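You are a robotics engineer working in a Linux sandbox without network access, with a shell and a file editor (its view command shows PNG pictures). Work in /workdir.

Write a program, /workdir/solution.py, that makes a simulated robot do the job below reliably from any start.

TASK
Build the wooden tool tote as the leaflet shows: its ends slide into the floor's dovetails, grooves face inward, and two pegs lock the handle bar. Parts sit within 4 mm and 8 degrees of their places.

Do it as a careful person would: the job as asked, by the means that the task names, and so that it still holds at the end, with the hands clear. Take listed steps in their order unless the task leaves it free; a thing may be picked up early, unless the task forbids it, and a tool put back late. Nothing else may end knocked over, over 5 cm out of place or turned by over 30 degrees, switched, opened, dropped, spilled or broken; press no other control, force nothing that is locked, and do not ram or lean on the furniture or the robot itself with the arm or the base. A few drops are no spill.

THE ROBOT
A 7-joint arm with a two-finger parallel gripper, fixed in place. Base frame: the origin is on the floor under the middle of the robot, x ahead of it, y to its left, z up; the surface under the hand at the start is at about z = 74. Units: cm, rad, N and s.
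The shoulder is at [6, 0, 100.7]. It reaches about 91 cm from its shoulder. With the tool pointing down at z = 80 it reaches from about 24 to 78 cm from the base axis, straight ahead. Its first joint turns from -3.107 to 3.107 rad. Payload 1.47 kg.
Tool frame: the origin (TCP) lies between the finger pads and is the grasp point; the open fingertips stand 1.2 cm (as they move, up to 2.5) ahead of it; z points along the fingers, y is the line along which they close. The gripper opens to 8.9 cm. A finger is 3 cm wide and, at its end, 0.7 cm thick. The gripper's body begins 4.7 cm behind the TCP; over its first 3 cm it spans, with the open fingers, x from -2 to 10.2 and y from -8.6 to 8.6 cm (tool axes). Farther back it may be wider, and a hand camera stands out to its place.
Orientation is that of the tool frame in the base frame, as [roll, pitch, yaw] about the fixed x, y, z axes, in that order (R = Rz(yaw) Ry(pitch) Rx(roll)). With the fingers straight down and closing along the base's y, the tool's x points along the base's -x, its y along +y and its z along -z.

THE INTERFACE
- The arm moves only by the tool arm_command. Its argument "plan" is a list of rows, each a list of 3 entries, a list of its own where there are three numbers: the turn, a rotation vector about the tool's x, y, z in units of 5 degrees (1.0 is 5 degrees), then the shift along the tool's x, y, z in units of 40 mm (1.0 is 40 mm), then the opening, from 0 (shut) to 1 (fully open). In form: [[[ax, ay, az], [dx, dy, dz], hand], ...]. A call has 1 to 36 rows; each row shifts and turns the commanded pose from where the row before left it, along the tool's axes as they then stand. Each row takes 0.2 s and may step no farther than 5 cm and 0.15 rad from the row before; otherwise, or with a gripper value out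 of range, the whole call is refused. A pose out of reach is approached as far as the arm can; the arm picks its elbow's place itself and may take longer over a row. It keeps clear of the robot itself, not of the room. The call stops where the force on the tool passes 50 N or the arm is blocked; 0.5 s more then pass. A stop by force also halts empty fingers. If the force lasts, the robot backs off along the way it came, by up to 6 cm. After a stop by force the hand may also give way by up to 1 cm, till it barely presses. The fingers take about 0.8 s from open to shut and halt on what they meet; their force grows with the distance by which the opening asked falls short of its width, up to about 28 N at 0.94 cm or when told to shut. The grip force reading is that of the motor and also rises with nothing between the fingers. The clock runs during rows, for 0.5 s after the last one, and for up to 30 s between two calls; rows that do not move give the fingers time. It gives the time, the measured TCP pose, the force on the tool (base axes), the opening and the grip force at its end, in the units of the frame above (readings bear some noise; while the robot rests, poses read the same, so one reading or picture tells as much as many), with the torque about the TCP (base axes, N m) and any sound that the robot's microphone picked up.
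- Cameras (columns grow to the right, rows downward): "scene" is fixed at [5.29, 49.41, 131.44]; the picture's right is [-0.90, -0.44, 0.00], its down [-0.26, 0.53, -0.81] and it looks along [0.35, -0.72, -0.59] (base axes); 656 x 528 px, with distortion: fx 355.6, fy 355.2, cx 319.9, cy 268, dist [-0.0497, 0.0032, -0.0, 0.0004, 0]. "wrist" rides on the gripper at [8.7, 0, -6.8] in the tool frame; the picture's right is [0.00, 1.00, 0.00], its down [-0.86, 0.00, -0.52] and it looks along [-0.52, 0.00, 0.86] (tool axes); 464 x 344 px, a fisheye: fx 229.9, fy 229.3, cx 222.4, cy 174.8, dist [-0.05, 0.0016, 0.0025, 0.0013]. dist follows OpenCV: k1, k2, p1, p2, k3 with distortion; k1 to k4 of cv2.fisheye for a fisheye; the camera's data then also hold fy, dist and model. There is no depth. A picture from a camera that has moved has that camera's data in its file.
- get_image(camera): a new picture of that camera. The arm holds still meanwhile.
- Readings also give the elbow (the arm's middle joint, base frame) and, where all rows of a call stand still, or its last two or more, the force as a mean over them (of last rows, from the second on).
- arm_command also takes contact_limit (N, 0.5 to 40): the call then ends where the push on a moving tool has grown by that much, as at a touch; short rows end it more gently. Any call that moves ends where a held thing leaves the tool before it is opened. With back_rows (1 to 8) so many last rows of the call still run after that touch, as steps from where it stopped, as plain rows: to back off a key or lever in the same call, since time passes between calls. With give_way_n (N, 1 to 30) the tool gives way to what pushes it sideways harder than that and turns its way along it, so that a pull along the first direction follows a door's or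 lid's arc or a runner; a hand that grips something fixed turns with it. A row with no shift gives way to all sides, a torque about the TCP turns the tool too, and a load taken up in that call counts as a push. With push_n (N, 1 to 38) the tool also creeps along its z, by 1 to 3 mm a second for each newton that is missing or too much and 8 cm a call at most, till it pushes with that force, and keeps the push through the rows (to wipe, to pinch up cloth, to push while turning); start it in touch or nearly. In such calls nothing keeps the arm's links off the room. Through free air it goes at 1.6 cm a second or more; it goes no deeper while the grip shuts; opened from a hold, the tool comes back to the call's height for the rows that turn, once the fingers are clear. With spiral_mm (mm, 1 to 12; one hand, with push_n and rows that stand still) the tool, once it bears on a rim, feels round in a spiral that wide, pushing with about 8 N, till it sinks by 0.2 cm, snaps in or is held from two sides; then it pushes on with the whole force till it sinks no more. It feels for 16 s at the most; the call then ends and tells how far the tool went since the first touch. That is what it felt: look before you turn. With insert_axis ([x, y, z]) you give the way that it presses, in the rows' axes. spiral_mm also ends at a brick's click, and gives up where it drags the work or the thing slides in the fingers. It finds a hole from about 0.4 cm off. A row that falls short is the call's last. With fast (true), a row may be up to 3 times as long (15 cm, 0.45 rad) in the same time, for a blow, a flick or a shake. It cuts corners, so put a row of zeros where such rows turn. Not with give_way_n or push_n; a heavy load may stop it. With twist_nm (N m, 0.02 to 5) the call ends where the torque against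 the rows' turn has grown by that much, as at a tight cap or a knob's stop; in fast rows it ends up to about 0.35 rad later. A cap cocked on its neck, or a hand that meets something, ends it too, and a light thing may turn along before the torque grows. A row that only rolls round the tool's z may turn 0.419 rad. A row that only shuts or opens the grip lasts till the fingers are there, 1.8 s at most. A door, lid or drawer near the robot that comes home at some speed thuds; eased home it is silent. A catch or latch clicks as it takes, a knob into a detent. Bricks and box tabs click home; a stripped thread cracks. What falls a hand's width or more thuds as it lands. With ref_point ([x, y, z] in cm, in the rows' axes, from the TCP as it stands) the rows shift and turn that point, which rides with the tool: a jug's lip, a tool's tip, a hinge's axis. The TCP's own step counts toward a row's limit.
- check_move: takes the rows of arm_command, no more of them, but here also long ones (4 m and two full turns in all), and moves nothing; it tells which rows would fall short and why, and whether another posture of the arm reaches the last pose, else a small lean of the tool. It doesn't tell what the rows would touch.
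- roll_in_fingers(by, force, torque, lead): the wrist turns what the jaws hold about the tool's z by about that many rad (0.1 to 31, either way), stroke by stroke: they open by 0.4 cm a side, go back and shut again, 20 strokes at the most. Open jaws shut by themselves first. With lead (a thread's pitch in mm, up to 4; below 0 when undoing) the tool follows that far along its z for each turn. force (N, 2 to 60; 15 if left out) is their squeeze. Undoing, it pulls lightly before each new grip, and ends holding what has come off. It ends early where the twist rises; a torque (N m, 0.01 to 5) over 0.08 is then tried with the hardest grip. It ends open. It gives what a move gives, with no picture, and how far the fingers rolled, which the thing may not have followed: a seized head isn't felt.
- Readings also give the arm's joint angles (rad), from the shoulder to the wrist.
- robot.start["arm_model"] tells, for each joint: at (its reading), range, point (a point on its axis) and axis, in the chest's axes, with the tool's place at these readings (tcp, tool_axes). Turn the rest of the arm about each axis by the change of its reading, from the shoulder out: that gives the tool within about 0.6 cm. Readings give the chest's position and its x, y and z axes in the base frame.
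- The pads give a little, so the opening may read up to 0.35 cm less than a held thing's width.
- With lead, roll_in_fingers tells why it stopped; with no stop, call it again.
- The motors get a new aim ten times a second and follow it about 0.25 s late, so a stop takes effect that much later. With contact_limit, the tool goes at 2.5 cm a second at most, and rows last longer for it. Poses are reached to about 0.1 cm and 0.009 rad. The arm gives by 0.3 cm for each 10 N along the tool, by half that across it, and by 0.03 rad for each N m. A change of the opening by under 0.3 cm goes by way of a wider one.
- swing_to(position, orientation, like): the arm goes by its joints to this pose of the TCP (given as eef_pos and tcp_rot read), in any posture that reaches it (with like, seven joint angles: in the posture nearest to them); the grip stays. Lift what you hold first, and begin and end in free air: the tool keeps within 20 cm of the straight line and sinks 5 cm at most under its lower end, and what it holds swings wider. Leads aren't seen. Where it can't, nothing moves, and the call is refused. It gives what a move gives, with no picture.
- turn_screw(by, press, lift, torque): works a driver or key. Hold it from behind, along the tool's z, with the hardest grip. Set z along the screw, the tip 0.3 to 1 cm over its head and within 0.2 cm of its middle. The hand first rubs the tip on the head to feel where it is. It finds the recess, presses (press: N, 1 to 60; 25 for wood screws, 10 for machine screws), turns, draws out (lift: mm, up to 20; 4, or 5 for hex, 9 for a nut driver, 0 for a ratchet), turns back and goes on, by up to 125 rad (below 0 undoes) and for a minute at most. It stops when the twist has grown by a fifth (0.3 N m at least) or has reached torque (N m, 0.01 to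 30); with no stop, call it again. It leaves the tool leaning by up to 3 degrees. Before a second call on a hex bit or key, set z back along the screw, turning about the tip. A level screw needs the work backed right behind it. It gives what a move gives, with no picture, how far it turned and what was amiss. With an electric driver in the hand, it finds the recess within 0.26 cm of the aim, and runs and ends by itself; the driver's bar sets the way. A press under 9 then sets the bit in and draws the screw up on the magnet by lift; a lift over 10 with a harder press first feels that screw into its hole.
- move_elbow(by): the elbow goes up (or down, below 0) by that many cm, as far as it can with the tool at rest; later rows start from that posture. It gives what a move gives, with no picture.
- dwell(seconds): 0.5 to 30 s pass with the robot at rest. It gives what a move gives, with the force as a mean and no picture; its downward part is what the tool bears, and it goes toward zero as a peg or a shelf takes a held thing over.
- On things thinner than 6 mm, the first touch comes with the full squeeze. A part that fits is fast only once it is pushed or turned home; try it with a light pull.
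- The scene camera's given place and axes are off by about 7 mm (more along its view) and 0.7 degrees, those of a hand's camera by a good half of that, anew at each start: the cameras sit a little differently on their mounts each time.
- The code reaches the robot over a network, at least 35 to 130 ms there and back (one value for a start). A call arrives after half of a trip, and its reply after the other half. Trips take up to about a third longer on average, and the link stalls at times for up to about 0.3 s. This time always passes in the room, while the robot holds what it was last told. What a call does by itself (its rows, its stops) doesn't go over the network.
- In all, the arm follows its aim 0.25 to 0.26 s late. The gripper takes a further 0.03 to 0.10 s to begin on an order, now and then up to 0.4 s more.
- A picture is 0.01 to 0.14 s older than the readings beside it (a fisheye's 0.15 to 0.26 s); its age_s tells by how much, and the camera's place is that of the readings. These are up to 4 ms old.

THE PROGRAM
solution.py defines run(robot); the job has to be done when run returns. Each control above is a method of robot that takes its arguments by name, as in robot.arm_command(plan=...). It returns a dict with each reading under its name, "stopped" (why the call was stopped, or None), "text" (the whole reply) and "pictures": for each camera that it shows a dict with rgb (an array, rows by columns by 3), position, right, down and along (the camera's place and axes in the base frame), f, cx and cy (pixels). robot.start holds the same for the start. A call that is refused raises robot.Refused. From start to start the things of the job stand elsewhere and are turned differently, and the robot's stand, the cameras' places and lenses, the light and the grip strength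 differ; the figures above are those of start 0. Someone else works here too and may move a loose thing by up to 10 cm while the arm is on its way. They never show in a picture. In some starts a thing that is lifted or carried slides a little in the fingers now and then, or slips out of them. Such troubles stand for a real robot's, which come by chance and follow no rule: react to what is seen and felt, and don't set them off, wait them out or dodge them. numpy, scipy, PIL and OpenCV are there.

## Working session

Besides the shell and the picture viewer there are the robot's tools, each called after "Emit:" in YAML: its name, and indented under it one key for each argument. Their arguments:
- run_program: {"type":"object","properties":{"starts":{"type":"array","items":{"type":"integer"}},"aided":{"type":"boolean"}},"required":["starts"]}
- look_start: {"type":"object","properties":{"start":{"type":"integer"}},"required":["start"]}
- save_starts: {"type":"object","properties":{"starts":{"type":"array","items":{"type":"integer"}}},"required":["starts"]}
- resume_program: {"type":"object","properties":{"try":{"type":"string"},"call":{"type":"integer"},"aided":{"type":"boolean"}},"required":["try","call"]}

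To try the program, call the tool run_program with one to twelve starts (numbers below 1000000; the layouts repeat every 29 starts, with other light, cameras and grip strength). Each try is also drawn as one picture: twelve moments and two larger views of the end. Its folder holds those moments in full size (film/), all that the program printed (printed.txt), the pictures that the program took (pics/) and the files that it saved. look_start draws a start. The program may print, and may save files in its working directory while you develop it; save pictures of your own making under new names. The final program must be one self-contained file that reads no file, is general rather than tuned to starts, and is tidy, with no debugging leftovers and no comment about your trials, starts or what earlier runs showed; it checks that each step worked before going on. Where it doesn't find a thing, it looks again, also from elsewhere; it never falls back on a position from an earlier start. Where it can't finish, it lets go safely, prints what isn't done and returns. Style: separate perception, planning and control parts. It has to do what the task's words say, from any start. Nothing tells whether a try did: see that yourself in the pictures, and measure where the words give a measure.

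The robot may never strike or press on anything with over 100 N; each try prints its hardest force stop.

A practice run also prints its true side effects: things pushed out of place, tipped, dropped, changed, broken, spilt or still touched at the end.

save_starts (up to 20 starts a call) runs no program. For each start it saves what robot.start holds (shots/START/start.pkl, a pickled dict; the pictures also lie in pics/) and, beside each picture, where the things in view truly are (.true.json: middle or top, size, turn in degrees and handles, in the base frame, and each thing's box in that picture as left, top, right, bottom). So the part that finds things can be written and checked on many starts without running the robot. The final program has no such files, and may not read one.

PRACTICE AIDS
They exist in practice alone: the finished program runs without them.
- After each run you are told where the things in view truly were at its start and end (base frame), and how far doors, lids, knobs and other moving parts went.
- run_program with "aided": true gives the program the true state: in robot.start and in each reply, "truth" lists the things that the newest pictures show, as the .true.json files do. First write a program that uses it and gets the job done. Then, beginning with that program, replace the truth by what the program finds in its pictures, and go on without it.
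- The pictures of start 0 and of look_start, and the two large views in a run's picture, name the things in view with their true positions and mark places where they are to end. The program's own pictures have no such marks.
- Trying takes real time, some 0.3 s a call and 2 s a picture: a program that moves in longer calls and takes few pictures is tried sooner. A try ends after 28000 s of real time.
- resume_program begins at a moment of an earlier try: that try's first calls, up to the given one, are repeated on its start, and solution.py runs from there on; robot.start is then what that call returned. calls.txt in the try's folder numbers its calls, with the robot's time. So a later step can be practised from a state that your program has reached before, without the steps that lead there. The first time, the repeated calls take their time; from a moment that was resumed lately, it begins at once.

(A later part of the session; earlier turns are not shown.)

```bash
cd /workdir; cat src/0_geometry.py src/1_kit.py src/3_control.py
```

```text
"""Builds the knock-down tool tote: ends, sides, dividers, handle bar, pegs.

Lengths are in cm and poses are 4x4 matrices. The kit frame lies on top of the board under the
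middle of the tote's floor: x runs along the floor, y towards the leaflet, z up.
"""
import collections
import contextlib
import copy
import functools
import itertools
import operator

import cv2
import numpy as np
from scipy import ndimage
from scipy.spatial import ConvexHull, cKDTree
from scipy.spatial.transform import Rotation


class Trouble(Exception):
    """A step did not work."""


# ======================================================================================
# Geometry
# ======================================================================================

def pose(position=(0, 0, 0), axes=None):
    T = np.eye(4)
    T[:3, 3] = position
    if axes is not None:
        T[:3, :3] = axes
    return T


def shift(x=0.0, y=0.0, z=0.0):
    return pose((x, y, z))


def turn(axis, degrees):
    return pose(axes=Rotation.from_euler(axis, degrees, degrees=True).as_matrix())


def from_vector(v):
    """The pose with shift v[:3] and rotation vector v[3:]."""
    return pose(v[:3], Rotation.from_rotvec(v[3:]).as_matrix())


def to_vector(T):
    return np.r_[T[:3, 3], Rotation.from_matrix(T[:3, :3]).as_rotvec()]


def inverse(T):
    return pose(-T[:3, :3].T @ T[:3, 3], T[:3, :3].T)


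def apply(T, points):
    """Moves points by a pose, or by each of a stack of poses."""
    origin = T[:3, 3] if T.ndim == 2 else T[:, None, :3, 3]
    return np.asarray(points, float) @ np.swapaxes(T[..., :3, :3], -1, -2) + origin


def poses(positions, rotations):
    """A stack of poses."""
    T = np.tile(np.eye(4), (len(positions), 1, 1))
    T[:, :3, 3], T[:, :3, :3] = positions, rotations.as_matrix()
    return T


def between(A, B, share):
    """The pose that lies the given share of the way from A to B."""
    return A @ from_vector(share * to_vector(inverse(A) @ B))


def gap(A, B):
    """How far apart two poses are, counting a turn by what it does at 10 cm."""
    return np.linalg.norm(to_vector(inverse(A) @ B) * (1, 1, 1, 10, 10, 10))


def at_height(T, z):
    return shift(z=z - T[2, 3]) @ T


def heading(T):
    """The direction of a pose's x axis about the vertical, in degrees."""
    return np.degrees(np.arctan2(T[1, 0], T[0, 0]))


def unit(v):
    return v / (np.linalg.norm(v, axis=-1, keepdims=True) + 1e-12)


def box(x0, x1, y0, y1, z0, z1):
    return np.array(list(itertools.product((x0, x1), (y0, y1), (z0, z1))), float)


def prism(axis, low, high, outline):
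    return np.array([np.insert(np.array(p, float), axis, t) for t in (low, high) for p in outline])


def mirrored(solids, axis):
    """The solids together with their mirror images."""
    return solids + [s * np.where(np.arange(3) == axis, -1, 1) for s in solids]


class Solid:
    """A union of convex pieces, each given by its corners."""

    def __init__(self, pieces):
        self.pieces = pieces
        self.hulls = [ConvexHull(p) for p in pieces]
        self.planes = [h.equations[np.unique(h.equations.round(5) + 0.0, axis=0, return_index=True)[1]]
                       for h in self.hulls]
        self.corners = np.vstack(pieces)
        self.low, self.high = self.corners.min(0), self.corners.max(0)
        self.size = self.high - self.low
        self.middle = (self.low + self.high) / 2
        self.bounds = np.c_[np.r_[np.eye(3), -np.eye(3)], np.r_[-self.high, self.low]]

    def distance(self, points):
        """About how far the points lie outside the solid; negative inside."""
        return np.min([(points @ E[:, :3].T + E[:, 3]).max(-1) for E in self.planes], axis=0)

    def surface(self, count):
        """About so many points spread over the outside, and the normals there, as long as each point's area."""
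        triangles = np.vstack([p[h.simplices] for p, h in zip(self.pieces, self.hulls)])
        normals = np.vstack([h.equations[:, :3] for h in self.hulls])
        sides = triangles[:, 1:] - triangles[:, :1]
        areas = np.cumsum(np.linalg.norm(np.cross(sides[:, 0], sides[:, 1]), axis=1) / 2)
        k = np.arange(count) + 0.5
        which = np.searchsorted(areas, k / count * areas[-1])
        spot = np.outer(k, (0.7549, 0.5698)) % 1
        spot = np.where(spot.sum(1, keepdims=True) > 1, 1 - spot, spot)
        points = triangles[which, 0] + np.einsum("nk,nkd->nd", spot, sides[which])
        outer = self.distance(points + 0.02 * normals[which]) > 0
        return points[outer], normals[which][outer] * areas[-1] / count

    def hides(self, points, eye, grow=-0.015):
        """Which of the points cannot be seen from the eye."""
        hidden = np.zeros(len(points), bool)
        near = np.flatnonzero(self._crosses(self.bounds, points, eye, max(grow, 0)))
        if len(near):
            hidden[near] = np.any([self._crosses(E, points[near], eye, grow) for E in self.planes], axis=0)
        return hidden

    @staticmethod
    def _crosses(planes, points, eye, grow):
        a = planes[:, :3] @ points.T + (planes[:, 3:] - grow)
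        b = (planes[:, :3] @ eye + planes[:, 3] - grow)[:, None]
        t = a / np.where(np.abs(a - b) < 1e-12, 1e-12, a - b)
        enter = np.where(a > 0, np.where(b > 0, 2, t), 0).max(0)
        leave = np.where((a <= 0) & (b > 0), t, 1).min(0)
        return enter < leave


class Shape(Solid):
    """A solid with points along its outer edges, to be matched with pictures."""

    def __init__(self, pieces, gap=0.25):
        super().__init__(pieces)
        points, steps, faces = [], [], []
        for corners, hull in zip(pieces, self.hulls):
            for i, k in itertools.product(range(len(hull.simplices)), range(3)):
                j = hull.neighbors[i, k]
                a, b = corners[np.delete(hull.simplices[i], k)]
                length = np.linalg.norm(b - a)
                if j > i and hull.equations[i, :3] @ hull.equations[j, :3] < 0.9 and length > 0.3:
                    n = max(1, round(length / gap))
                    points.append(a + np.outer((np.arange(n) + 0.5) / n, b - a))
                    steps.append(np.tile((b - a) / n, (n, 1)))
                    faces.append(np.tile(hull.equations[[i, j], :3], (n, 1, 1)))
        lines = np.repeat(np.arange(len(points)), [len(p) for p in points])
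        points, steps = np.vstack(points), np.vstack(steps)
        across = unit(np.cross(steps, (0.31, 0.53, 0.79)))
        other = np.cross(unit(steps), across)
        angles = np.arange(24)[:, None, None] * np.pi / 12
        ring = points + 0.02 * (np.cos(angles) * across + np.sin(angles) * other)
        outer = (self.distance(ring) <= 1e-9).mean(0) < 0.43
        self.points, self.steps, self.lines = points[outer], steps[outer], lines[outer]
        self.faces = np.vstack(faces)[outer]
        self.skin = np.vstack([self.corners, self.points[::max(1, round(0.75 / gap))], self.surface(400)[0]])

    def turned(self, axis, degrees):
        """The motion that turns the shape about its middle."""
        return shift(*self.middle) @ turn(axis, degrees) @ shift(*-self.middle)


class Room:
    """How far the places around the board lie from the table and from the given solids, up to 3 cm."""
    LOW, HIGH, CELL, RANGE = np.array([-54.0, -32.0, -3.0]), np.array([54.0, 32.0, 32.0]), 0.5, 3.0

    def __init__(self, table_z, solids):
        self.axes = axes = [np.arange(a, b + 0.01, self.CELL, dtype=np.float32) for a, b in zip(self.LOW, self.HIGH)]
        self.field = np.tile(np.minimum(axes[2] - table_z, self.RANGE), (len(axes[0]), len(axes[1]), 1))
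        for solid, T in solids:
            for corners, planes in zip(solid.pieces, solid.planes):
                corners, planes = apply(T, corners), (planes @ inverse(T)).astype(np.float32)
                block = tuple(slice(*np.searchsorted(axis, (low - self.RANGE, high + self.RANGE)))
                              for axis, low, high in zip(axes, corners.min(0), corners.max(0)))
                x, y, z = np.ix_(*(axis[part] for axis, part in zip(axes, block)))
                outside = functools.reduce(np.maximum, (a * x + b * y + (c * z + d) for a, b, c, d in planes))
                self.field[block] = np.minimum(self.field[block], outside)

    def clearance(self, T, points, order=1):
        """The least distance of the points when they are moved by a pose, or by each of a stack of poses."""
        cells = np.moveaxis((apply(T, points) - self.LOW) / self.CELL, -1, 0)
        return ndimage.map_coordinates(self.field, cells, order=order, mode="nearest").min(-1)

    def lowered(self, T, points):
        """The stack of poses, each let down from above till one of the points meets something."""
        tops = np.where(self.field < 0.1, self.axes[2], self.LOW[2]).max(2)
        moved = apply(T, points)
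        cells = np.moveaxis((moved[..., :2] - self.LOW[:2]) / self.CELL, -1, 0)
        T = T.copy()
        T[:, 2, 3] += (ndimage.map_coordinates(tops, cells, order=0, mode="nearest") - moved[..., 2]).max(1)
        return T


# ======================================================================================
# The kit and the hand
# ======================================================================================

TABLE_Z = 74.0
BOARD_THICKNESS = 1.2
FLOOR_TOP = 1.8
SLOT_X = 11.5          # the dovetail slots, from the middle of the floor
TAIL_HEIGHT = 0.9
SHOULDER_Z = 6.6       # on an end: where its grooves open
GROOVE_Y = 5.61        # on an end: the middle of its grooves
GROOVE_FOOT_Z = 2.0
WINDOW_Z = (10.8, 13.1)
NOTCH_Z = 2.75         # on a side: where its tenons begin
PEG_HOLE_X = 12.8
PEG_SHANK = 3.3
LEVELS = (-BOARD_THICKNESS, 0.0, 0.4, 0.87, 1.2, FLOOR_TOP, 2.2, 2.4)    # table, board and the tops of what is on it


def end_shape():
    """Upright on its tail, with the grooves towards -x."""
    def half(z):
        return 4.8 - 2.42 * (z - SHOULDER_Z) / (14.5 - SHOULDER_Z)

    def slab(z0, z1, y0=None):
        left = [-half(z) if y0 is None else y0 for z in (z0, z1)]
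        return prism(0, -0.6, 0.6, [(left[0], z0), (half(z0), z0), (half(z1), z1), (left[1], z1)])

    tail = np.vstack([box(-0.45, 0.45, -4.55, 4.55, 0, 0), box(-0.3, 0.3, -4.9, 4.9, TAIL_HEIGHT, TAIL_HEIGHT)])
    return Shape([tail, box(-0.6, 0.6, -6.9, 6.9, TAIL_HEIGHT, GROOVE_FOOT_Z),
                  box(-0.6, 0.6, -5.04, 5.04, GROOVE_FOOT_Z, SHOULDER_Z),
                  slab(SHOULDER_Z, WINDOW_Z[0]), slab(WINDOW_Z[1], 14.5)]
                 + mirrored([box(-0.6, 0.6, 6.18, 6.9, GROOVE_FOOT_Z, SHOULDER_Z),
                             box(0.0, 0.6, 5.04, 6.18, GROOVE_FOOT_Z, SHOULDER_Z),
                             slab(*WINDOW_Z, y0=1.075)], 1))


def side_shape():
    """Upright along x, with the grooves towards +y."""
    return Shape([box(-10.85, 10.85, -0.5, 0.1, 0, 7.2)]
                 + mirrored([box(10.85, 11.45, -0.5, 0.5, NOTCH_Z, 7.2), box(0.47, 5.03, 0.1, 0.5, 0, 7.2),
                             box(5.97, 10.85, 0.1, 0.5, 0, 7.2)], 0))


def bar_shape():
    """Along x about its middle, with the peg holes along z."""
    tip = np.vstack([box(13.6, 15.0, -1, 1, -1, 1), box(15.3, 15.3, -0.7, 0.7, -0.7, 0.7)])
    return Shape([box(-12, 12, -1, 1, -1, 1)] + mirrored([tip] + mirrored([box(12, 13.6, 0.57, 1, -1, 1)], 1), 0))


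def floor_shape():
    middle = prism(1, -5, 5, [(-10.92, 0.87), (10.92, 0.87), (11.12, FLOOR_TOP), (-11.12, FLOOR_TOP)])
    lip = prism(1, -5, 5, [(12.08, 0.87), (14, 0.87), (14, FLOOR_TOP), (11.88, FLOOR_TOP)])
    return Shape([box(-14, 14, -5, 5, 0, 0.87), middle] + mirrored([lip], 0))


END, SIDE, BAR, FLOOR = end_shape(), side_shape(), bar_shape(), floor_shape()
DIVIDER = Shape([box(-0.4, 0.4, -5.45, 5.45, 0, 5.67)])
PEG = Shape([np.vstack([box(-0.4, 0.4, -0.23, 0.23, 0, 0), box(-0.58, 0.58, -0.41, 0.41, 0.3, PEG_SHANK)]),
             box(-0.58, 0.58, -1.18, 1.18, PEG_SHANK, 4.97)])

# Where the board's racks hold the parts.
RACKS = {
    "first end": (END, shift(-20, -7)),
    "second end": (END, shift(-26.8, -7) @ turn("z", 180)),
    "first side": (SIDE, shift(27, -6.3) @ turn("z", 180)),
    "second side": (SIDE, shift(27, -12.5)),
    "first divider": (DIVIDER, shift(-22.5, 8.5)),
    "second divider": (DIVIDER, shift(-30, 8.5)),
    "third divider": (DIVIDER, shift(-33.5, -7)),
    "handle bar": (BAR, shift(0, 11.8, 2.2)),
    "first peg": (PEG, shift(25, 6, 0.4)),
    "second peg": (PEG, shift(31, 6, 0.4)),
}


def fittings_shape():
    """The stops, rests and rails that are fixed to the board."""
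    rails = {END: mirrored([box(0.68, 1.46, -3.5, 3.5, 0, 2.4)], 0),
             SIDE: mirrored([box(-4.5, 4.5, 0.58, 1.36, 0, 2.2)], 1),
             DIVIDER: mirrored([box(0.48, 1.26, -3, 3, 0, 1.8)], 0)}
    stops = mirrored([box(12.4, 14, 5.08, 6.06, 0, 0.7)], 1) + [box(14.08, 15.05, -3.5, 3.5, 0, 0.7)]
    peg_block = [box(23, 33, 4.8, 5.48, 0, 2.4), box(23, 33, 6.52, 7.2, 0, 2.4), box(23, 33, 5.48, 6.52, 0, 0.4)]
    peg_block += [box(x0, x1, 5.48, 6.52, 0.4, 2.4) for x0, x1 in ((23, 24.3), (25.7, 30.3), (31.7, 33))]
    return Shape(mirrored(stops + [box(8.4, 9.6, 10, 13.6, 0, 1.2)], 0) + peg_block
                 + [apply(T, rail) for shape, T in RACKS.values() for rail in rails.get(shape, [])])


FITTINGS = fittings_shape()
BOARD = Shape([box(-39, 39, -15, 15, -BOARD_THICKNESS, 0)], gap=0.5)

# Where the leaflet may stand, if it is right behind the board.
LEAFLET_SPACE = Solid([prism(0, -38, 38, [(16.6, -BOARD_THICKNESS), (30, 25), (45, 25), (45, -BOARD_THICKNESS)])])

FULL_OPENING = 8.92
CAMERA_MOUNT = pose((8.66, 0, -6.76), Rotation.from_euler("zy", (90, -31.15), degrees=True).as_matrix())


def fingertip_lead(opening):
    """How far the fingertips stand ahead of the TCP."""
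    return -2.98 + np.sqrt(5.5 ** 2 - (opening / 2 - 0.9) ** 2)


@functools.lru_cache(maxsize=None)
def hand_shape(opening, with_camera=True):
    """Fingers, knuckles, body and camera in the tool frame."""
    y, tip = opening / 2, fingertip_lead(opening)
    swing = np.arcsin((y - 0.9) / 5.5) + 0.49
    elbow = np.array([3.5, -9.0]) + 5.5 * np.array([np.sin(swing), np.cos(swing)])
    blade = prism(0, -1.6, 1.6, [(y, tip), (y + 0.7, tip), (y + 1.2, tip - 1.8), (y + 1.2, tip - 3.8), (y, tip - 3.8)])
    bracket = prism(0, -1.3, 1.3, [(y, tip - 3.8), (y + 1.6, tip - 3.8), (y + 3.3, tip - 5.9), (y + 3.3, tip - 6.8),
                                   (1.4, -7.5), (y, tip - 5.2)])
    knuckle = prism(0, -0.65, 0.65, [(y + 2.6, tip - 5.6), elbow + (0, 0.3), elbow - (0, 0.5), (3.5, -9.6)])
    body = np.vstack([box(-2, 2, -4.4, 4.4, -4.7, -4.7), box(-2.2, 2.2, -5.3, 5.3, -5.6, -5.6),
                      box(-3.6, 3.6, -4.6, 4.6, -14.5, -14.5)])
    motor, wrist = box(-5.8, -3, -1.8, 1.8, -12.2, -8), box(-3.9, 3.9, -3.9, 3.9, -26, -14.5)
    pieces = mirrored([blade, bracket, knuckle], 1) + [body, motor, wrist]
    if with_camera:
        pieces += [apply(CAMERA_MOUNT, box(-1.8, 1.8, -1.4, 1.4, -2.5, 0)),
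                   np.vstack([box(8.6, 9.4, -0.7, 0.7, -8.4, -8.4), box(3.4, 4.4, -0.7, 0.7, -13, -13)])]
    return Shape(pieces, gap=0.6)



# ======================================================================================
# Control
# ======================================================================================

class Slipped(Trouble):
    """The held part has left the fingers."""


class Arm:
    """Moves the tool along straight legs and keeps track of the pose that it was told to hold.

    A leg is a goal pose and the length of the steps towards it; a step takes 0.2 s.
    """

    def __init__(self, robot):
        self.robot = robot
        self._note(robot.start)
        self.aim = self.tool
        self.trail = collections.deque([self.aim], maxlen=10)
        self.hand = min(self.opening / FULL_OPENING, 1.0)
        self.held_width = 0.0

    def _note(self, reply):
        self.reply = reply
        self.tool = pose(reply["eef_pos"], Rotation.from_euler("xyz", reply["tcp_rot"]).as_matrix())
        self.opening = reply["width"]
        self.settled = False

    def _check_grip(self):
        if self.opening < self.held_width - 0.45:
            self.held_width = 0.0
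            raise Slipped("it slipped in the fingers")

    def _aims(self, legs):
        aims = [self.aim]
        for goal, step in legs:
            start = aims[-1]
            way = to_vector(inverse(start) @ goal)
            count = max(np.linalg.norm(way[:3]) / step, np.linalg.norm(way[3:]) / min(0.14, 0.045 * step), 1)
            aims += [between(start, goal, share) for share in np.linspace(0, 1, int(np.ceil(count)) + 1)[1:]]
        return aims

    def _rows(self, aims):
        steps = [to_vector(inverse(a) @ b) for a, b in zip(aims, aims[1:])]
        return [[(s[3:] / np.radians(5)).tolist(), (s[:3] / 4).tolist(), self.hand] for s in steps]

    def _send(self, aims, **options):
        try:
            self._note(self.robot.arm_command(plan=self._rows(aims), **options))
        except self.robot.Refused as refusal:
            raise Trouble(f"a move was refused ({refusal})") from refusal
        arrived = not self.reply["stopped"] and gap(aims[-1], self.tool) < 1.5
        self.aim, self.settled = aims[-1], arrived and gap(aims[-2], aims[-1]) < 0.1
        if "push_n" in options:
            self.aim = self.tool
        elif not arrived:
            passed = [between(a, b, share) for a, b in zip(aims, aims[1:]) for share in np.linspace(0, 1, 11)]
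            self.aim = min(passed, key=lambda T: gap(T, self.tool))
            if gap(self.aim, self.tool) > 0.4:
                self.aim = self.tool
        self.trail.extend(aims[:np.argmin([gap(T, self.aim) for T in aims]) + 1])
        self._check_grip()
        return arrived

    def reaches(self, goals):
        """Whether the arm could go through the poses from where it is."""
        aims = [self.aim] + [T for T, after in zip(goals, goals[1:]) if gap(T, after) > 0.01] + goals[-1:]
        try:
            return "fall short" not in self.robot.check_move(plan=self._rows(aims))["text"]
        except self.robot.Refused:
            return False

    def attempt(self, *legs, **options):
        """Follows the legs; tells whether the tool got to their end."""
        aims = self._aims(legs)
        return all(self._send(aims[i:i + 37], **options) for i in range(0, len(aims) - 1, 36))

    def move(self, *legs, **options):
        if not self.attempt(*legs, **options):
            raise Trouble(f"the arm was stopped ({self.reply['stopped'] or 'out of reach'})")

    def easing(self, goal, start=None, step=2.0):
        """Legs that reach the goal slowly, since the joints then come to rest nearest to their aims."""
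        start = self.aim if start is None else start
        far = gap(start, goal)
        legs = [(between(goal, start, rest / far), s) for rest, s in ((1.2, step), (0.3, 0.3)) if far > 1.2 * rest]
        return legs + [(goal, 0.06)]

    def trim(self):
        """Takes up the offset between the aim and the tool, which is in free air, but for the joints' backlash."""
        self.aim = between(self.aim, self.tool, 1 - 0.1 / max(gap(self.aim, self.tool), 0.2))

    def back_off(self):
        """Goes a little way back along the way it came."""
        self.attempt((next((T for T in reversed(self.trail) if gap(T, self.aim) > 0.8), self.trail[0]), 0.4))

    def feel_round(self, way, force, width):
        """Bears on a rim along a direction in the base frame and circles till the held part sinks."""
        self.attempt((self.aim, 1), push_n=force, spiral_mm=10 * width, insert_axis=(way @ self.aim[:3, :3]).tolist())

    def swing(self, goal, joints):
        """Goes to a pose in a posture like the given one, or else straight there."""
        angles = Rotation.from_matrix(goal[:3, :3]).as_euler("xyz")
        try:
            self._note(self.robot.swing_to(position=goal[:3, 3].tolist(), orientation=angles.tolist(), like=joints))
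            self.aim = goal if gap(goal, self.tool) < 0.5 else self.tool
        except self.robot.Refused:
            self.attempt((goal, 3))

    def prepare_opening(self, width):
        """The fingers go to this width during the next move."""
        self.hand, self.held_width = float(np.clip(width / FULL_OPENING, 0, 1)), 0.0

    def set_opening(self, width):
        self.prepare_opening(width)
        self.attempt((self.aim, 1))

    def grip(self, width):
        """Shuts the fingers; tells whether they hold something of about this width."""
        self.set_opening(0)
        self.held_width = self.opening if abs(self.opening - width) < 0.3 + 0.12 * width else 0.0
        return self.held_width > 0

    def picture(self, camera):
        if not self.settled:
            self._note(self.robot.dwell(seconds=0.5))
            self.settled = True
            self._check_grip()
        return self.robot.get_image(camera=camera)["pictures"][camera]
```

```bash
cd /workdir; cat src/4_planning.py; cat dev/debug.py
```

```text
# ======================================================================================
# Planning
# ======================================================================================

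SHOULDER = np.array([6.0, 0.0, 100.7])
ARM_LENGTH = 64.9      # from the shoulder to the wrist, stretched out
WRIST_OFFSET = (24.7, 7.6)    # from the TCP to the wrist, along the tool and across it
CLEAR_Z = 19.5         # at this height over the board the empty hand clears the tote
DOWN = np.array([0.0, 0.0, -1.0])
FINGER_PLAY = 1.3      # how much wider than a part the fingers open
SAG = 1.2              # how far a carried part may slide in the fingers without touching anything

# Where the parts belong, in the floor's frame and in the leaflet's order.
SEATS = {
    "first end": shift(SLOT_X, 0, FLOOR_TOP - TAIL_HEIGHT),
    "second end": shift(-SLOT_X, 0, FLOOR_TOP - TAIL_HEIGHT) @ turn("z", 180),
    "first side": shift(0, GROOVE_Y, 0.3) @ turn("z", 180),
    "second side": shift(0, -GROOVE_Y, 0.3),
    "first divider": shift(5.5, 0, FLOOR_TOP),
    "second divider": shift(0, 0, FLOOR_TOP),
    "third divider": shift(-5.5, 0, FLOOR_TOP),
    "handle bar": shift(0, 0, 12.7),
    "first peg": shift(PEG_HOLE_X, 0, 13.7 - PEG_SHANK),
    "second peg": shift(-PEG_HOLE_X, 0, 13.7 - PEG_SHANK),
}
ENDS = ("first end", "second end")

# The ends slide easily in their dovetails, so they are looked over once more before the bar goes in.
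STEPS = (*list(SEATS)[:7], *ENDS, *list(SEATS)[7:])

# The parts that take each kind of part, and the height on it at which they first meet.
TAKERS = {SIDE: (ENDS, 7.2), DIVIDER: (("first side", "second side"), 5.6), BAR: (ENDS, 0.0),
          PEG: (("handle bar",), PEG_SHANK)}

# The half turns that leave a part the same.
SYMMETRIES = {END: "", SIDE: "", DIVIDER: "xyz", BAR: "xyz", PEG: "z"}

# How deep a part goes into its rack.
RACK_DEPTH = {END: 2.4, SIDE: 2.2, DIVIDER: 1.8, BAR: 0.0, PEG: 2.0}

# Where there is room to lay a part down: x, y and the level.
OPEN_SPOTS = [(0, 0, FLOOR_TOP), (-3, -11, 0), (-3, 11, 0), (26, 0, 0), (-27, 1, 0), (27, 11, 0)]

# How the parts can be pinched: the axis across the fingers, the width, the points between the pads,
# and whether that holds the part exactly enough to fit it.
PINCHES = {
    END: [(0, 1.2, [(0, 0, 10.3)], True), (0, 1.2, [(0, y, 3) for y in (-3.5, 3.5)], False),
          (1, 6.0, [(0, 0, 13.2)], False)],
    SIDE: [(1, 1.0, [(x, 0, z) for x in (-8, -2, 2, 8) for z in (1.8, 5.4)], True),
           (2, 7.2, [(x, 0, 3.6) for x in (-8, -2, 2, 8)], False)],
    DIVIDER: [(0, 0.8, [(0, y, z) for y in (-3.5, -2.5, 0, 2.5, 3.5) for z in (1.1, 4.57)], True),
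              (2, 5.67, [(0, y, 2.83) for y in (-3.5, -2, 0, 2, 3.5)], False)],
    BAR: [(axis, 2.0, [(x, 0, 0) for x in (-8, -6, -3, 3, 6, 8)], True) for axis in (1, 2)],
    PEG: [(0, 1.16, [(0, 0, 4.75)], True), (0, 1.16, [(0, 0, 3.6), (0, 0, 2.2)], False),
          (1, 2.36, [(0, 0, 4.3), (0, 0, 5.0)], False), (2, 4.97, [(0, 0, 2.48)], False)],
}


def downward(x, y, z, facing=90, lean=0):
    """A tool pose that points down, with the camera towards the heading `facing` and the fingers leaning that way."""
    return shift(x, y, z) @ turn("z", facing) @ turn("x", 180) @ turn("y", lean)


SURVEY_POSES = [downward(0, 0, 25), downward(-20, 0, 21, 90, 20), downward(-10, -2, 19.5, 10),
                downward(4, 0, 9, 0), downward(4, 0, 9, 90, -15), downward(2, 0, 9, 180), downward(22, -2, 19.5)]
REVIEW_POSES = [downward(9, -5, 22, 135, 20), downward(-9, -5, 22, 45, 20), downward(0, -3, 25, 90, 10)]


def lookout(azimuth):
    """A pose in the base frame, high over the table, from which to look for the board."""
    return turn("z", azimuth) @ downward(42, 0, TABLE_Z + 38, 0, 20)


def search_poses(near):
    """Rounds of tool poses from which to look for a part: around a point, over the whole board, then obliquely."""
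    x, y = np.clip(near[0], -26, 26), np.clip(near[1], -10, 6)
    return [[downward(x + 11, y - 2, 23, 160, 20), downward(x, y - 7, 23, 90, 20), downward(x - 11, y - 2, 23, 20, 20)],
            [downward(u, -8, 27, 90, 25) for u in (-24, 0, 24)],
            [downward(x - 14, y - 8, 21, 45, 45), downward(x, y + 1, 21, 90, 0), downward(x + 14, y - 8, 21, 135, 45)]]


def ready_joints(goal):
    """A posture with the elbow up for a tool pose that points down."""
    azimuth = np.arctan2(*(goal[:2, 3] - SHOULDER[:2])[::-1])
    roll = (azimuth - np.radians(heading(goal)) + np.pi) % (2 * np.pi) - np.pi
    return [float(azimuth), -0.4, 0.0, 2.1, 0.0, 1.3, float(roll)]


def namings(shape):
    return [pose()] + [shape.turned(axis, 180) for axis in SYMMETRIES[shape]]


def seat_of(part, world):
    """Where the part belongs on the board, given how the parts that take it really stand."""
    seat = world.floor.T @ SEATS[part.name]
    if part.shape not in TAKERS:
        return seat
    names, height = TAKERS[part.shape]
    joints = []
    for name in names:
        there, joint = SEATS[name], apply(SEATS[part.name], (0, 0, height))
        if len(names) == 2:
            across = np.argmax(np.abs(there[:2, 3]))
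            joint[across] = there[across, 3]
        joints.append((apply(world.floor.T, joint), apply(world.place_of(world.parts[name]) @ inverse(there), joint)))
    planned, real = np.array(joints).transpose(1, 0, 2)
    span, offsets = planned[-1] - planned[0], real - planned
    yaw = np.cross(span, offsets[-1] - offsets[0])[2] / max(span @ span, 1)
    mean = offsets.mean(0) * {BAR: (0, 1, 0), PEG: (1, 1, 1)}.get(part.shape, (1, 1, 0))
    return shift(*mean) @ pose(seat[:3, 3], turn("z", np.degrees(yaw))[:3, :3] @ seat[:3, :3])


def misfit(part, seat, world):
    """The shift of the part's middle from a seat, and its turn in degrees."""
    T = min((world.place_of(part) @ naming for naming in namings(part.shape)), key=lambda T: gap(T, seat))
    return (apply(T, part.shape.middle) - apply(seat, part.shape.middle),
            np.degrees(np.linalg.norm(to_vector(inverse(seat) @ T)[3:])))


class Joint:
    """A straight way by which a part goes to a goal.

    The rims are the distances from the goal at which the part enters something. The gate is the point
    where it first does so, and the part comes to the way's mouth from `aside`.
    """

    def __init__(self, goal, way, rims, gate=None, aside=(0, 0, 0)):
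        self.goal, self.way, self.rims = goal, np.array(way, float), rims
        self.depth = max(rims, default=0)
        self.mouth = self.short_by(self.depth + 0.8)
        self.gate = self.mouth[:3, 3] if gate is None else gate
        self.start = shift(*aside) @ self.mouth

    def short_by(self, distance):
        return shift(*(-distance * self.way)) @ self.goal

    def left(self, T):
        return (self.goal[:3, 3] - T[:3, 3]) @ self.way

    def holds(self, T):
        """Whether a part at the pose has entered already."""
        on_way = self.short_by(self.left(T))
        off = apply(T @ inverse(on_way), self.gate) - self.gate
        turned = np.linalg.norm(to_vector(inverse(on_way) @ T)[3:])
        return -5 < self.left(T) < self.depth and turned < 0.5 and np.linalg.norm(np.cross(off, self.way)) < 0.6

    def left_for(self, shape, T):
        """How far a part at the pose has still to go, however its frame is named; None if it has not entered."""
        return next((self.left(T @ naming) for naming in namings(shape) if self.holds(T @ naming)), None)

    def poses_from(self, left):
        return np.array([self.short_by(distance) for distance in np.linspace(left, 0, 2 + int(abs(left) / 2))])


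def joint_of(part, world, halfway=False):
    """The way into the part's seat. The bar needs a new grip `halfway`, where it balances in the first end."""
    seat = seat_of(part, world)
    if part.shape is END:
        way = world.floor.T[:3, 1]
        return Joint(shift(z=0.08) @ seat, way, (9.9,), seat[:3, 3] - 5 * way, (0, 0, 1.4))
    if part.shape is BAR:
        line = shift(z=0.15) @ seat
        goal, rims = (line @ shift(SLOT_X), (15.9,)) if halfway else (line, (27.4, 4.4))
        return Joint(goal, -line[:3, 0], rims, apply(line, (SLOT_X, 0, 0)), (1, 0, 0))
    if part.shape is PEG:
        return Joint(shift(z=1.65) @ seat, DOWN, (1.65,), aside=(1.6 * np.sign(seat[0, 3]), 0, 0.7))
    joint = Joint(shift(z=0.1) @ seat, DOWN, (7.1, 4.35, 1.4) if part.shape is SIDE else (5.6,))
    place = world.place_of(part)
    if part.shape is SIDE and joint.holds(place) and joint.left(place) < joint.rims[1]:
        # Once in the grooves, a side takes the ends along; what counts then is that it clears the floor's edge.
        return Joint(world.floor.T @ SEATS[part.name] @ shift(0, -0.05, 0.1), DOWN, joint.rims)
    return joint


def press_pose(seat):
    """Where the shut fingertips touch a peg that is home, clear of the end beside it."""
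    x, y, z = apply(seat, (0, 0, PEG.high[2] + 0.1 + fingertip_lead(0)))
    return downward(x + 0.3 * np.sign(x), y, z)


def blocks(other, part, joint, world):
    """Whether another part lies in the way that a part takes into its joint."""
    way = np.r_[joint.poses_from(joint.left(joint.mouth)), [joint.start]]
    return other.shape.distance(apply(inverse(world.place_of(other)) @ way, part.shape.skin)).min() < 1.2


def rack_joints(shape, room, on_end=False):
    """The ways into the free racks for a shape; a plate can also stand on end in them."""
    stances = [pose()]
    if on_end:
        stances = [shape.turned("xyz"[np.argmin(shape.size)], angle) for angle in (90, -90) if shape in (SIDE, DIVIDER)]
    joints = []
    for (kind, rack), stance, half_turn in itertools.product(RACKS.values(), stances, (0, 180)):
        if kind is shape and room.clearance(rack, [shape.middle]) > 0.3:
            lowest = apply(stance, shape.corners)[:, 2].min() - shape.low[2]
            goal = shift(z=0.1 - lowest) @ rack @ turn("z", half_turn) @ stance
            if room.clearance(goal, shape.skin) > -0.15:
                joints.append(Joint(goal, DOWN, (RACK_DEPTH[shape],)))
    return joints


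def lying_joints(shape, room):
    """The ways to lay a part down: on top of an empty rack, where the fingers get well round it, or on the board."""
    spots = [(*rack[:2, 3], RACK_DEPTH[kind], heading(rack) + 90 * (kind is not SIDE), 180)
             for kind, rack in RACKS.values() if kind in (END, SIDE, DIVIDER) and shape in (SIDE, DIVIDER)]
    spots += [(x, y, z, 0, 45) for x, y, z in OPEN_SPOTS]
    stances = [turn("x", face) if shape in (SIDE, BAR) else turn("z", 90) @ turn("y", face) for face in (90, -90)]
    stances += [turn("x", edge) for edge in (76, -76) if shape is PEG]
    joints = []
    for (x, y, z, along, step), stance in itertools.product(spots, stances):
        lying = stance @ shift(*-shape.middle)
        for yaw in range(0, 360, step):
            goal = shift(x, y, z - apply(lying, shape.corners)[:, 2].min()) @ turn("z", along + yaw) @ lying
            if room.clearance(shift(z=0.6) @ goal, shape.skin) > 0.5:
                joints.append(Joint(goal, DOWN, ()))
    return joints


@functools.lru_cache(maxsize=None)
def grips_of(shape):
    """For each pinch, a stack of tool poses in the part's frame, the width and whether it is fit for the joints."""
    grips = []
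    for axis, width, points, exact in PINCHES[shape]:
        closing, depth = [turn("z", -90), pose(), turn("x", 90)][axis], shift(z=1.2 - fingertip_lead(width))
        grips.append((np.array([shift(*point) @ closing @ turn("y", angle) @ turn("z", flip) @ depth
                                for point, angle, flip in itertools.product(points, range(0, 360, 15), (0, 180))]),
                      width, exact))
    return grips


def tool_poses(c):
    """The poses for rows of position, facing and two tilts."""
    rotations = Rotation.from_rotvec(c[:, 3:4] * (0, 0, 1)) * Rotation.from_rotvec(np.c_[c[:, 4:], np.zeros(len(c))])
    return poses(c[:, :3], rotations * Rotation.from_rotvec((np.pi, 0, 0)))


def leg_poses(a, b, cm, rad):
    """Poses from one set of tool coordinates to another, at most so far apart."""
    count = max(np.linalg.norm(b[:3] - a[:3]) / cm, np.linalg.norm(b[3:] - a[3:]) / rad, 1)
    return tool_poses(np.linspace(a, b, int(np.ceil(count)) + 1)[1:])


# A way to move a part: how its frame is renamed, the tool's pose in that frame, the width held,
# the shift from which the tool comes in, and the joint to which the part goes.
Move = collections.namedtuple("Move", "naming grip width run_up joint")


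class Planner:
    """Chooses grips and ways for the hand that keep clear of all known things but the part to be moved."""
    MARGIN = 1.1

    def __init__(self, world, part=None, leeway=0.0):
        self.room, self.part = world.room(part, leeway), part
        self.place = part and world.place_of(part)
        self.shoulder = apply(inverse(world.kit.T), SHOULDER)

    def in_reach(self, T):
        """For each of a stack of tool poses, whether the arm is long enough for it."""
        back = T[:, :3, 3] - WRIST_OFFSET[0] * T[:, :3, 2] - self.shoulder
        along = (back * T[:, :3, 2]).sum(1)
        across = np.linalg.norm(np.cross(back, T[:, :3, 2]), axis=1)
        return np.hypot(along, across - WRIST_OFFSET[1]) < ARM_LENGTH - 1

    def coordinates(self, T):
        """Position, facing and tilts of a tool pose. The facing is counted so that the wrist keeps off its stop."""
        R = Rotation.from_matrix(T[:3, :3] * (1, -1, -1))
        ahead = np.arctan2(*(T[:2, 3] - self.shoulder[:2])[::-1])
        facing = (2 * np.arctan2(*R.as_quat()[2:]) - ahead + np.pi) % (2 * np.pi) - np.pi + ahead
        return np.r_[T[:3, 3], facing, (Rotation.from_rotvec((0, 0, -facing)) * R).as_rotvec()[:2]]

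    @staticmethod
    def _corners(path):
        """Poses along a path of tool coordinates; each corner comes twice, so that the arm does not cut it."""
        legs = [leg_poses(a, b, np.inf, 0.6) for a, b in zip(path, path[1:]) if np.abs(a - b).max() > 1e-6]
        return [T for leg in legs for T in (*leg, leg[-1])]

    def overpass(self, start, goal, opening):
        """A way for the empty hand over everything."""
        a, b = self.coordinates(start), self.coordinates(goal)
        for z in np.arange(CLEAR_Z, 40, 2):
            high_a, high_b = (np.r_[c[:2], max(c[2], z), c[3:]] for c in (a, b))
            if self.room.clearance(leg_poses(high_a, high_b, 1.5, 0.1), hand_shape(opening).skin, 0).min() > 1.4:
                return self._corners([a, high_a, high_b, b])
        raise Trouble("there is no free way for the hand")

    def load(self, grip, width, sag=SAG):
        """Points on the hand and on the held part, in the tool's frame, with room for the part to slide so far."""
        part = apply(inverse(grip), self.part.shape.skin)
        return np.vstack([hand_shape(width).skin[::2], part[::2], part + (0, 0, sag)])

    def clear_above(self, T, load):
        """The tool pose raised till its load is clear of everything."""
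< truncated lines 295-347 >
...(1)
            length = np.argmax(apart > 1.4)
            above = np.array([shift(z=rise) @ tools[length] for rise in (0, 2, 4, 7, 10)])
            if (length and apart[:length].min() > 0.15 and self.hand_fits(np.r_[tools[1:length], above], width).all()
                    and shape.distance(apply(inverse(place) @ above, hand)).min() > 1):
                shifts.append(length * way)
        return min(shifts, key=np.linalg.norm, default=None)

    def _drawn_back(self, tools, width):
        """Those of the tool poses for which the hand finds room within 2 cm, each drawn back as far as it needs."""
        ways = np.array([upward(T) for T in tools]).reshape(-1, 3)
        raised = poses(2 * ways, Rotation.identity()) @ tools
        fits = self.hand_fits(raised, width)
        tools, ways, raised = tools[fits], ways[fits], raised[fits]
        for step in (2, 1, 0.5, 0.25, 0.125, 0.06):
            lower = poses(-step * ways, Rotation.identity()) @ raised
            better = self.hand_fits(lower, width) & (lower[:, 2, 3] > tools[:, 2, 3] - 1e-6)
            raised[better] = lower[better]
        return raised

    def holds(self):
        """For each pinch, the grips that the hand can take on the part where it is, with enough of it on the pads."""
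        holds = []
        for grips, width, exact in grips_of(self.part.shape):
            tools = self.place @ grips
            grips = inverse(self.place) @ self._drawn_back(tools[tools[:, 2, 2] < 0.05], width)
            pad = np.mgrid[-1.45:1.5:0.1, 0:1, -2.95:0:0.1].reshape(3, -1).T + (0, 0, fingertip_lead(width))
            areas = (self.part.shape.distance(apply(grips, pad)) < 0).sum(1) * 0.01
            holds.append((grips[areas > 0.3], areas[areas > 0.3], width, exact))
        return holds

    def _options(self, joints, exact_only, entered):
        """Joints, namings and grips with which the hand has room at both ends of the way, each with a cost."""
        shape = self.part.shape
        for joint, naming, (grips, areas, width, exact) in itertools.product(joints, namings(shape), self.holds):
            place, grips = self.place @ naming, inverse(naming) @ grips
            if (exact_only and not exact) or (entered and not joint.holds(place)):
                continue
            index = np.flatnonzero((joint.goal @ grips)[:, 2, 2] < 0.05)
            for i in index[self.hand_fits(joint.goal @ grips[index], width)]:
                grip, tools = grips[i], (place @ grips[i], joint.goal @ grips[i])
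                lever = sum(np.linalg.norm((T[:3, :3] @ (apply(grip, (0, 0, 1.2)) - shape.middle))[:2])
                            for T in (place, joint.goal))
                cost = sum(map(self._strain, tools)) + (0.02 + 0.04 / areas[i] ** 2) * lever + 0.01 * gap(*tools)
                yield cost + 0.5 * (shape is BAR and not tip_in_view(grip)), joint, naming, grip, width

    def moves(self, joints, exact_only, entered=False):
        """The ways to take the part into one of the joints, the easiest first."""
        for _, joint, naming, grip, width in sorted(self._options(joints, exact_only, entered), key=lambda o: o[0]):
            place = self.place @ naming
            if self.hand_fits(joint.poses_from(joint.left(place if entered else joint.mouth)) @ grip, width).all():
                run_up = self.run_up(place, grip, width)
                if run_up is not None and self.run_up(joint.goal, grip, width) is not None:
                    yield Move(naming, grip, width, run_up, joint)

    def _behind(self, way):
        """Tool poses in the part's frame from which the shut fingertips push it along a direction, the best first."""
        shape, lead, ahead = self.part.shape, fingertip_lead(0), np.degrees(np.arctan2(way[1], way[0]))
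        x, y, _ = apply(self.place, shape.middle)
        heights = apply(self.place, shape.corners)[:, 2]
        backs = poses(np.outer(np.arange(0, 20, 0.2), -way), Rotation.identity())
        tips = hand_shape(0).skin[hand_shape(0).skin[:, 2] > -1]
        for lean, facing, z in itertools.product((0, 20, -20, 40, -40), (90, 270, 0, 180), (0.35, 0.8, 1.5)):
            tool = downward(x, y, heights.min() + z, ahead + facing, lean) @ shift(1.6 * np.sign(lean), 0, -lead)
            grips = inverse(self.place) @ backs @ tool
            apart = shape.distance(apply(grips, tips)).min(1)
            if apart.min() < -0.15 and apart[-1] > 0.4:
                yield grips[np.flatnonzero(apart < 0.4)[-1] + 1]

    def _promise(self, place):
        """How good it would be to have pushed the part to a place, where it falls flat if it can."""
        shape = self.part.shape
        flat = self.room.lowered(levelled(place, shape, np.argmin(shape.size))[None], shape.skin)[0]
        x, y, z = apply(place, shape.middle)
        if apply(flat, shape.middle)[2] < z - 0.4:
            place = settled(shift(z=0.2) @ flat, shape)
        grips = sum(len(hold[0]) for hold in self.supposing(place).holds)
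        return min(grips, 25) - 0.2 * gap(self.place, place) - max(abs(x) - 34, 0) - 2 * max(abs(y) - 11, 0)

    def pushes(self):
        """The ways to push the part off with the shut fingertips, the most promising first."""
        skin = self.part.shape.skin + np.linalg.solve(self.place[:3, :3], (0, 0, 0.3))
        ways, least = [], min(self.room.clearance(self.place, skin), 0) - 0.12
        for far, angle in itertools.product((2.5, 4.5, 7, 11), range(0, 360, 30)):
            way = np.array([shift(*apply(turn("z", angle), (x, 0, 0))) @ self.place for x in np.linspace(0, far, 22)])
            if self.room.clearance(way, skin).min() > least:
                ways.append(way)
        for way in sorted(ways, key=lambda way: -self._promise(way[-1])):
            joint = Joint(way[-1], unit(way[-1, :3, 3] - way[0, :3, 3]), ())
            for grip in self._behind(joint.way):
                run_up = self.run_up(self.place, grip, 0) if self.hand_fits(way[::3] @ grip, 0).all() else None
                if run_up is not None:
                    yield Move(pose(), grip, 0, run_up, joint)

    def supposing(self, place):
        """A planner for the part at another place."""
        other = copy.copy(self)
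        other.place = place
        vars(other).pop("holds", None)
        return other

    def outline(self, move, start, straight):
        """The main tool poses of a move, straight or carried, to try whether the arm reaches them; or none."""
        tool = self.place @ move.naming @ move.grip
        try:
            way = self.overpass(start, shift(*move.run_up) @ tool, move.width) + [tool]
            if not straight:
                load = self.load(move.grip, move.width)
                way += self.route(self.clear_above(tool, load), move.joint.start @ move.grip, load)
        except Trouble:
            return []
        return way + [move.joint.goal @ move.grip]


def upward(tool):
    """The steepest direction in which the fingers can slide along the faces that they pinch."""
    return unit(-DOWN - tool[2, 1] * tool[:3, 1]) if abs(tool[2, 1]) < 0.9 else -tool[:3, 2]


def tip_in_view(grip):
    """Whether the wrist camera has the bar's leading tip before it, with this grip."""
    x, y, z = apply(inverse(grip @ CAMERA_MOUNT), (BAR.low[0] - 1.5, 0, 1))
    return np.hypot(x, y) < 0.85 * z and y < 0


# ---- development logging
import pickle, time, traceback, sys
np.set_printoptions(linewidth=200, suppress=True, precision=3)
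LOG = []
def _fmt(v): return '[' + ' '.join('%6.2f' % x for x in v[:3]) + ' |' + ' '.join('%4.0f' % (x*1000) for x in v[3:]) + ']'
def _state(w):
    fr = dict(kit=w.kit, grip=w.grip, wc=w.wrist_camera, floor=w.floor, **w.parts)
    if w.scene_camera: fr['sc'] = w.scene_camera
    names = {id(f): k for k, f in fr.items()}; names[id(w.tool)] = 'tool'
    return dict(fr={k: (f.T.copy(), names.get(id(f.parent)), getattr(f, 'spread', 0)) for k, f in fr.items()}, missing=[m.name for m in w.missing])
_B = [None]
KNOWN = ('truth', 't', 'eef_pos', 'tcp_rot', 'ft_force', 'moment', 'width', 'finger_force', 'joint angles', 'stopped', 'text', 'pictures', 'elbow', 'chest position', 'chest axes', "joints allow a turn about the tool's z of")
class _Robot:
    def __init__(s, r): s._r = r; s.start = r.start; s.Refused = r.Refused; s.n = 0
    def __getattr__(s, k):
        f = getattr(s._r, k)
        def g(**kw):
            s.n += 1
            r = f(**kw); b = _B[0]
            if k == 'get_image': s.truth = r.get('truth')
            if k in ('arm_command', 'swing_to'):
                K = inverse(b.world.kit.T); fo = K[:3, :3] @ np.array(r['ft_force']); mo = K[:3, :3] @ np.array(r['moment'])
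                fs = sys._getframe(1); names = []
                while fs and len(names) < 3:
                    if fs.f_code.co_name not in ('_send', 'attempt', 'move', '<genexpr>', 'g', 'h'): names.append(fs.f_code.co_name)
                    fs = fs.f_back
                o = {a: (np.round(v, 2).tolist() if not isinstance(v, bool) else v) for a, v in kw.items() if a not in ('plan', 'like', 'position', 'orientation')}
                A = b.arm.aim
                for row in kw.get('plan', []): A = A @ from_vector(np.r_[np.array(row[1]) * 4, np.array(row[0]) * np.radians(5)])
                Tm = pose(r['eef_pos'], Rotation.from_euler('xyz', r['tcp_rot']).as_matrix())
                e = np.r_[K[:3, :3] @ (Tm[:3, 3] - A[:3, 3]), K[:3, :3] @ to_vector(Tm @ inverse(A))[3:]]
                st = (r['stopped'] or '').replace('the force on the tool changed by as much as was asked', 'TOUCH').split(';')[0]
                extra = {a: r[a] for a in r if a not in KNOWN and a != 'mean force' and not a.startswith('stopped in')}
                print('%3d %5.1f %-22s n%-2d at %s e%s F %s M %s w %.2f %s %s %s' % (s.n, r['t'], '<'.join(names[:2]), len(kw.get('plan', [])), np.round(apply(K, r['eef_pos']), 2), _fmt(e), np.round(fo, 1), np.round(mo, 2), r['width'], ' '.join('%s=%s' % (a[:2], v) for a, v in o.items()), st, extra or ''), '')
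            return r
        return g
_view = World.view
def _v(self, picture, tool, opening):
    v = _view(self, picture, tool, opening); v.id = len(LOG)
    LOG.append(dict(kind='view', pic=picture, tool=tool, opening=opening, call=getattr(_B[0].arm.robot, 'n', 0), truth=_B[0].arm.robot.__dict__.get('truth'))); return v
World.view = _v
_fit = World.fit
def _f(self, views, free, *a, **kw):
    before = _state(self); T0 = {f: f.T for f in free}
    s = _fit(self, views, free, *a, **kw)
    if sys._getframe(1).f_code.co_name in QUIET: return s
    LOG.append(dict(kind='fit', views=[v.id for v in views], before=before, after=_state(self)))
    b = _B[0]; self.tool.T = views[0].tool
    out = ['      fit#%d %s kit%s' % (len(LOG)-1, sys._getframe(2).f_code.co_name, _fmt(to_vector(inverse(T0.get(self.kit, self.kit.T)) @ self.kit.T)))]
    if self.grip in free: out.append('grip' + _fmt(to_vector(self.grip.T)))
    for p in self.parts.values():
        if (p is b.held) or (p in free and len(views) < 3 and max(free[p]) > 0.07):
            P = inverse(self.floor.world()) @ p.world(); S = SEATS[p.name]
            if gap(P, RACKS[p.name][1]) < gap(P, S): S = RACKS[p.name][1]
            out.append('%s %s s%.2f' % (p.name, _fmt(np.r_[P[:3, 3] - S[:3, 3], to_vector(P @ inverse(S))[3:]]), s[p].share) + ' b%.0f' % s[p].balance)
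    print(*out, 'floor s%.2f fit s%.2f' % (s[self.floor].share, s[self.fittings].share), *['LOW %s %.2f %.0f' % (p.name, *s[p]) for p in self.parts.values() if s[p].share < 0.6 and s[p].balance < -5])
    return s
QUIET = ('_tried', 'refit')
World.fit = _f
_run = run
_init = Builder.__init__
def _i(self, robot): _B[0] = self; _init(self, robot)
Builder.__init__ = _i
def run(robot):
    import builtins; out = open('out.txt', 'w'); real = sys.stdout; sys.stdout = out
    t0 = time.process_time()
    try: _run(_Robot(robot))
    except Exception: traceback.print_exc(file=sys.stdout)
    w = _B[0].world
    print('kit', w.kit.T[:3, 3], heading(w.kit.T), 'mount', _fmt(to_vector(inverse(CAMERA_MOUNT) @ w.wrist_camera.T)), 'spread', w.wrist_camera.spread, w.scene_camera.spread, 'cpu', time.process_time() - t0)
    sys.stdout = real; out.close(); print(''.join(l[:130] + '\n' for l in open('out.txt').read().split('\n') if l.startswith(('Trouble', 'Giving', 'Not done', 'The tote', '** search')) or 'Error' in l))
    pickle.dump(LOG, open('log.pkl', 'wb'))

_srun = Search.run
def _s(self, likely):
    t = time.process_time(); before = _state(self.world); ok = _srun(self, likely); p = self.part
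    LOG.append(dict(kind='fit', views=[v.id for v in self.views], before=before, after=_state(self.world), trail=self.trail, likely=likely, part=p.name))
    sup = _fit(self.world, self.views, {self.world.grip: HELD_FAST}, [p], (2,))[p]
    print('** search#%d' % (len(LOG) - 1), p.name, ok, 'mid', apply(p.T, p.shape.middle), 'up', p.T[2, :3], 'head %.0f s%.2f b%.0f  %.0fs' % (heading(p.T), *sup, time.process_time() - t))
    return ok
Search.run = _s
_choose = Builder.choose
def _c(self, planner, joints, exact_only, entered=False):
    t = time.process_time(); n = self.arm.robot.n; m = _choose(self, planner, joints, exact_only, entered)
    def d(T): c = planner.coordinates(T); return '(%.1f %.1f %.1f f%.0f t%.0f,%.0f)' % (*c[:3], *np.degrees(c[3:]))
    if m or exact_only: print('** choose', planner.part.name, 'exact' if exact_only else 'stow', 'entered' if entered else '', m and 'w%.1f %s -> %s' % (m.width, d(planner.place @ m.naming @ m.grip), d(m.joint.goal @ m.grip)), 'checks %d %.1fs' % (self.arm.robot.n - n, time.process_time() - t))
    return m
Builder.choose = _c

_refit = World.refit
def _r(self, views, frame, part, uncertainty, offsets, gain=0.0):
    T = frame.T; t = time.process_time(); s = _refit(self, views, frame, part, uncertainty, offsets, gain)
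    if frame.T is not T: print('      ** refit', part.name, _fmt(to_vector(inverse(T) @ frame.T)), 's%.2f b%.0f %.1fs' % (*s, time.process_time() - t))
    return s
World.refit = _r

_fs = World.follow_slide
def _fs2(self, views, part, gain):
    T = self.grip.T; _fs(self, views, part, gain); tr = LOG[views[-1].id].get('truth'); self.tool.T = views[0].tool; m = ''
    if tr:
        mid = apply(part.world(), part.shape.middle); t = min(tr, key=lambda t: np.linalg.norm(t['centre'] - mid)); zs = apply(part.world(), part.shape.corners)[:, 2]
        m = 'truth off %s foot/top %s' % (np.round(self.kit.T[:3, :3].T @ (t['centre'] - mid), 2), np.round(np.array(t['foot_top_z']) - (zs.min(), zs.max()), 2))
    if m or self.grip.T is not T: print('      ** slide', part.name, 'TAKEN' if self.grip.T is not T else 'no', m)
World.follow_slide = _fs2

_rv = Builder.review
def _rv2(self):
    f = _rv(self); w = self.world
    for name, part in w.parts.items():
        off, angle = misfit(part, w.floor.T @ SEATS[name], w); print('** review', name, np.round(off, 2), round(angle, 1))
    return f
Builder.review = _rv2
```

```bash
cd /workdir; ls runs | tail -30; for d in runs/02[456]*; do f=$(ls $d/out.txt $d/*/out.txt 2>/dev/null | head -1); grep -A0 -h "fit#[0-9]* inspect" $f | sed -E 's/.*\] ([a-z]+ [a-z]+) \[.*\] s([0-9.]+) b(-?[0-9]+).*/\1 \2/' ; done | awk '{k=$2; n[k]++; if($3<0.8) l[k]=l[k]" "$3} END{for(k in n) print k, n[k], l[k]}'
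```

```text
022_start17
022_start18
022_start21
022_start22
023_start23
023_start24
023_start25
023_start26
023_start27
023_start28
024_start26
024_start28
025_start33
025_start38
025_start39
025_start55
025_start56
025_start57
026_start100
026_start101
026_start102
026_start103
026_start104
026_start105
026_start106
026_start107
026_start108
026_start109
026_start110
026_start111
side 80 
 439                                                                                                                                                                                                                                                                                                                                                                                                                                                        
end 86  0.78
divider 120  0.78 0.68 0.72 0.75 0.60 0.70 0.59 0.76 0.66 0.73 0.78 0.74 0.77 0.79
peg 91  0.77 0.58 0.54 0.69 0.74 0.78 0.67 0.78 0.79 0.53 0.78 0.78 0.74 0.70 0.69 0.79 0.77 0.74 0.68 0.73 0.76 0.65 0.64 0.78 0.70 0.76 0.78 0.67 0.60 0.53 0.79 0.79 0.58
bar 82 
```

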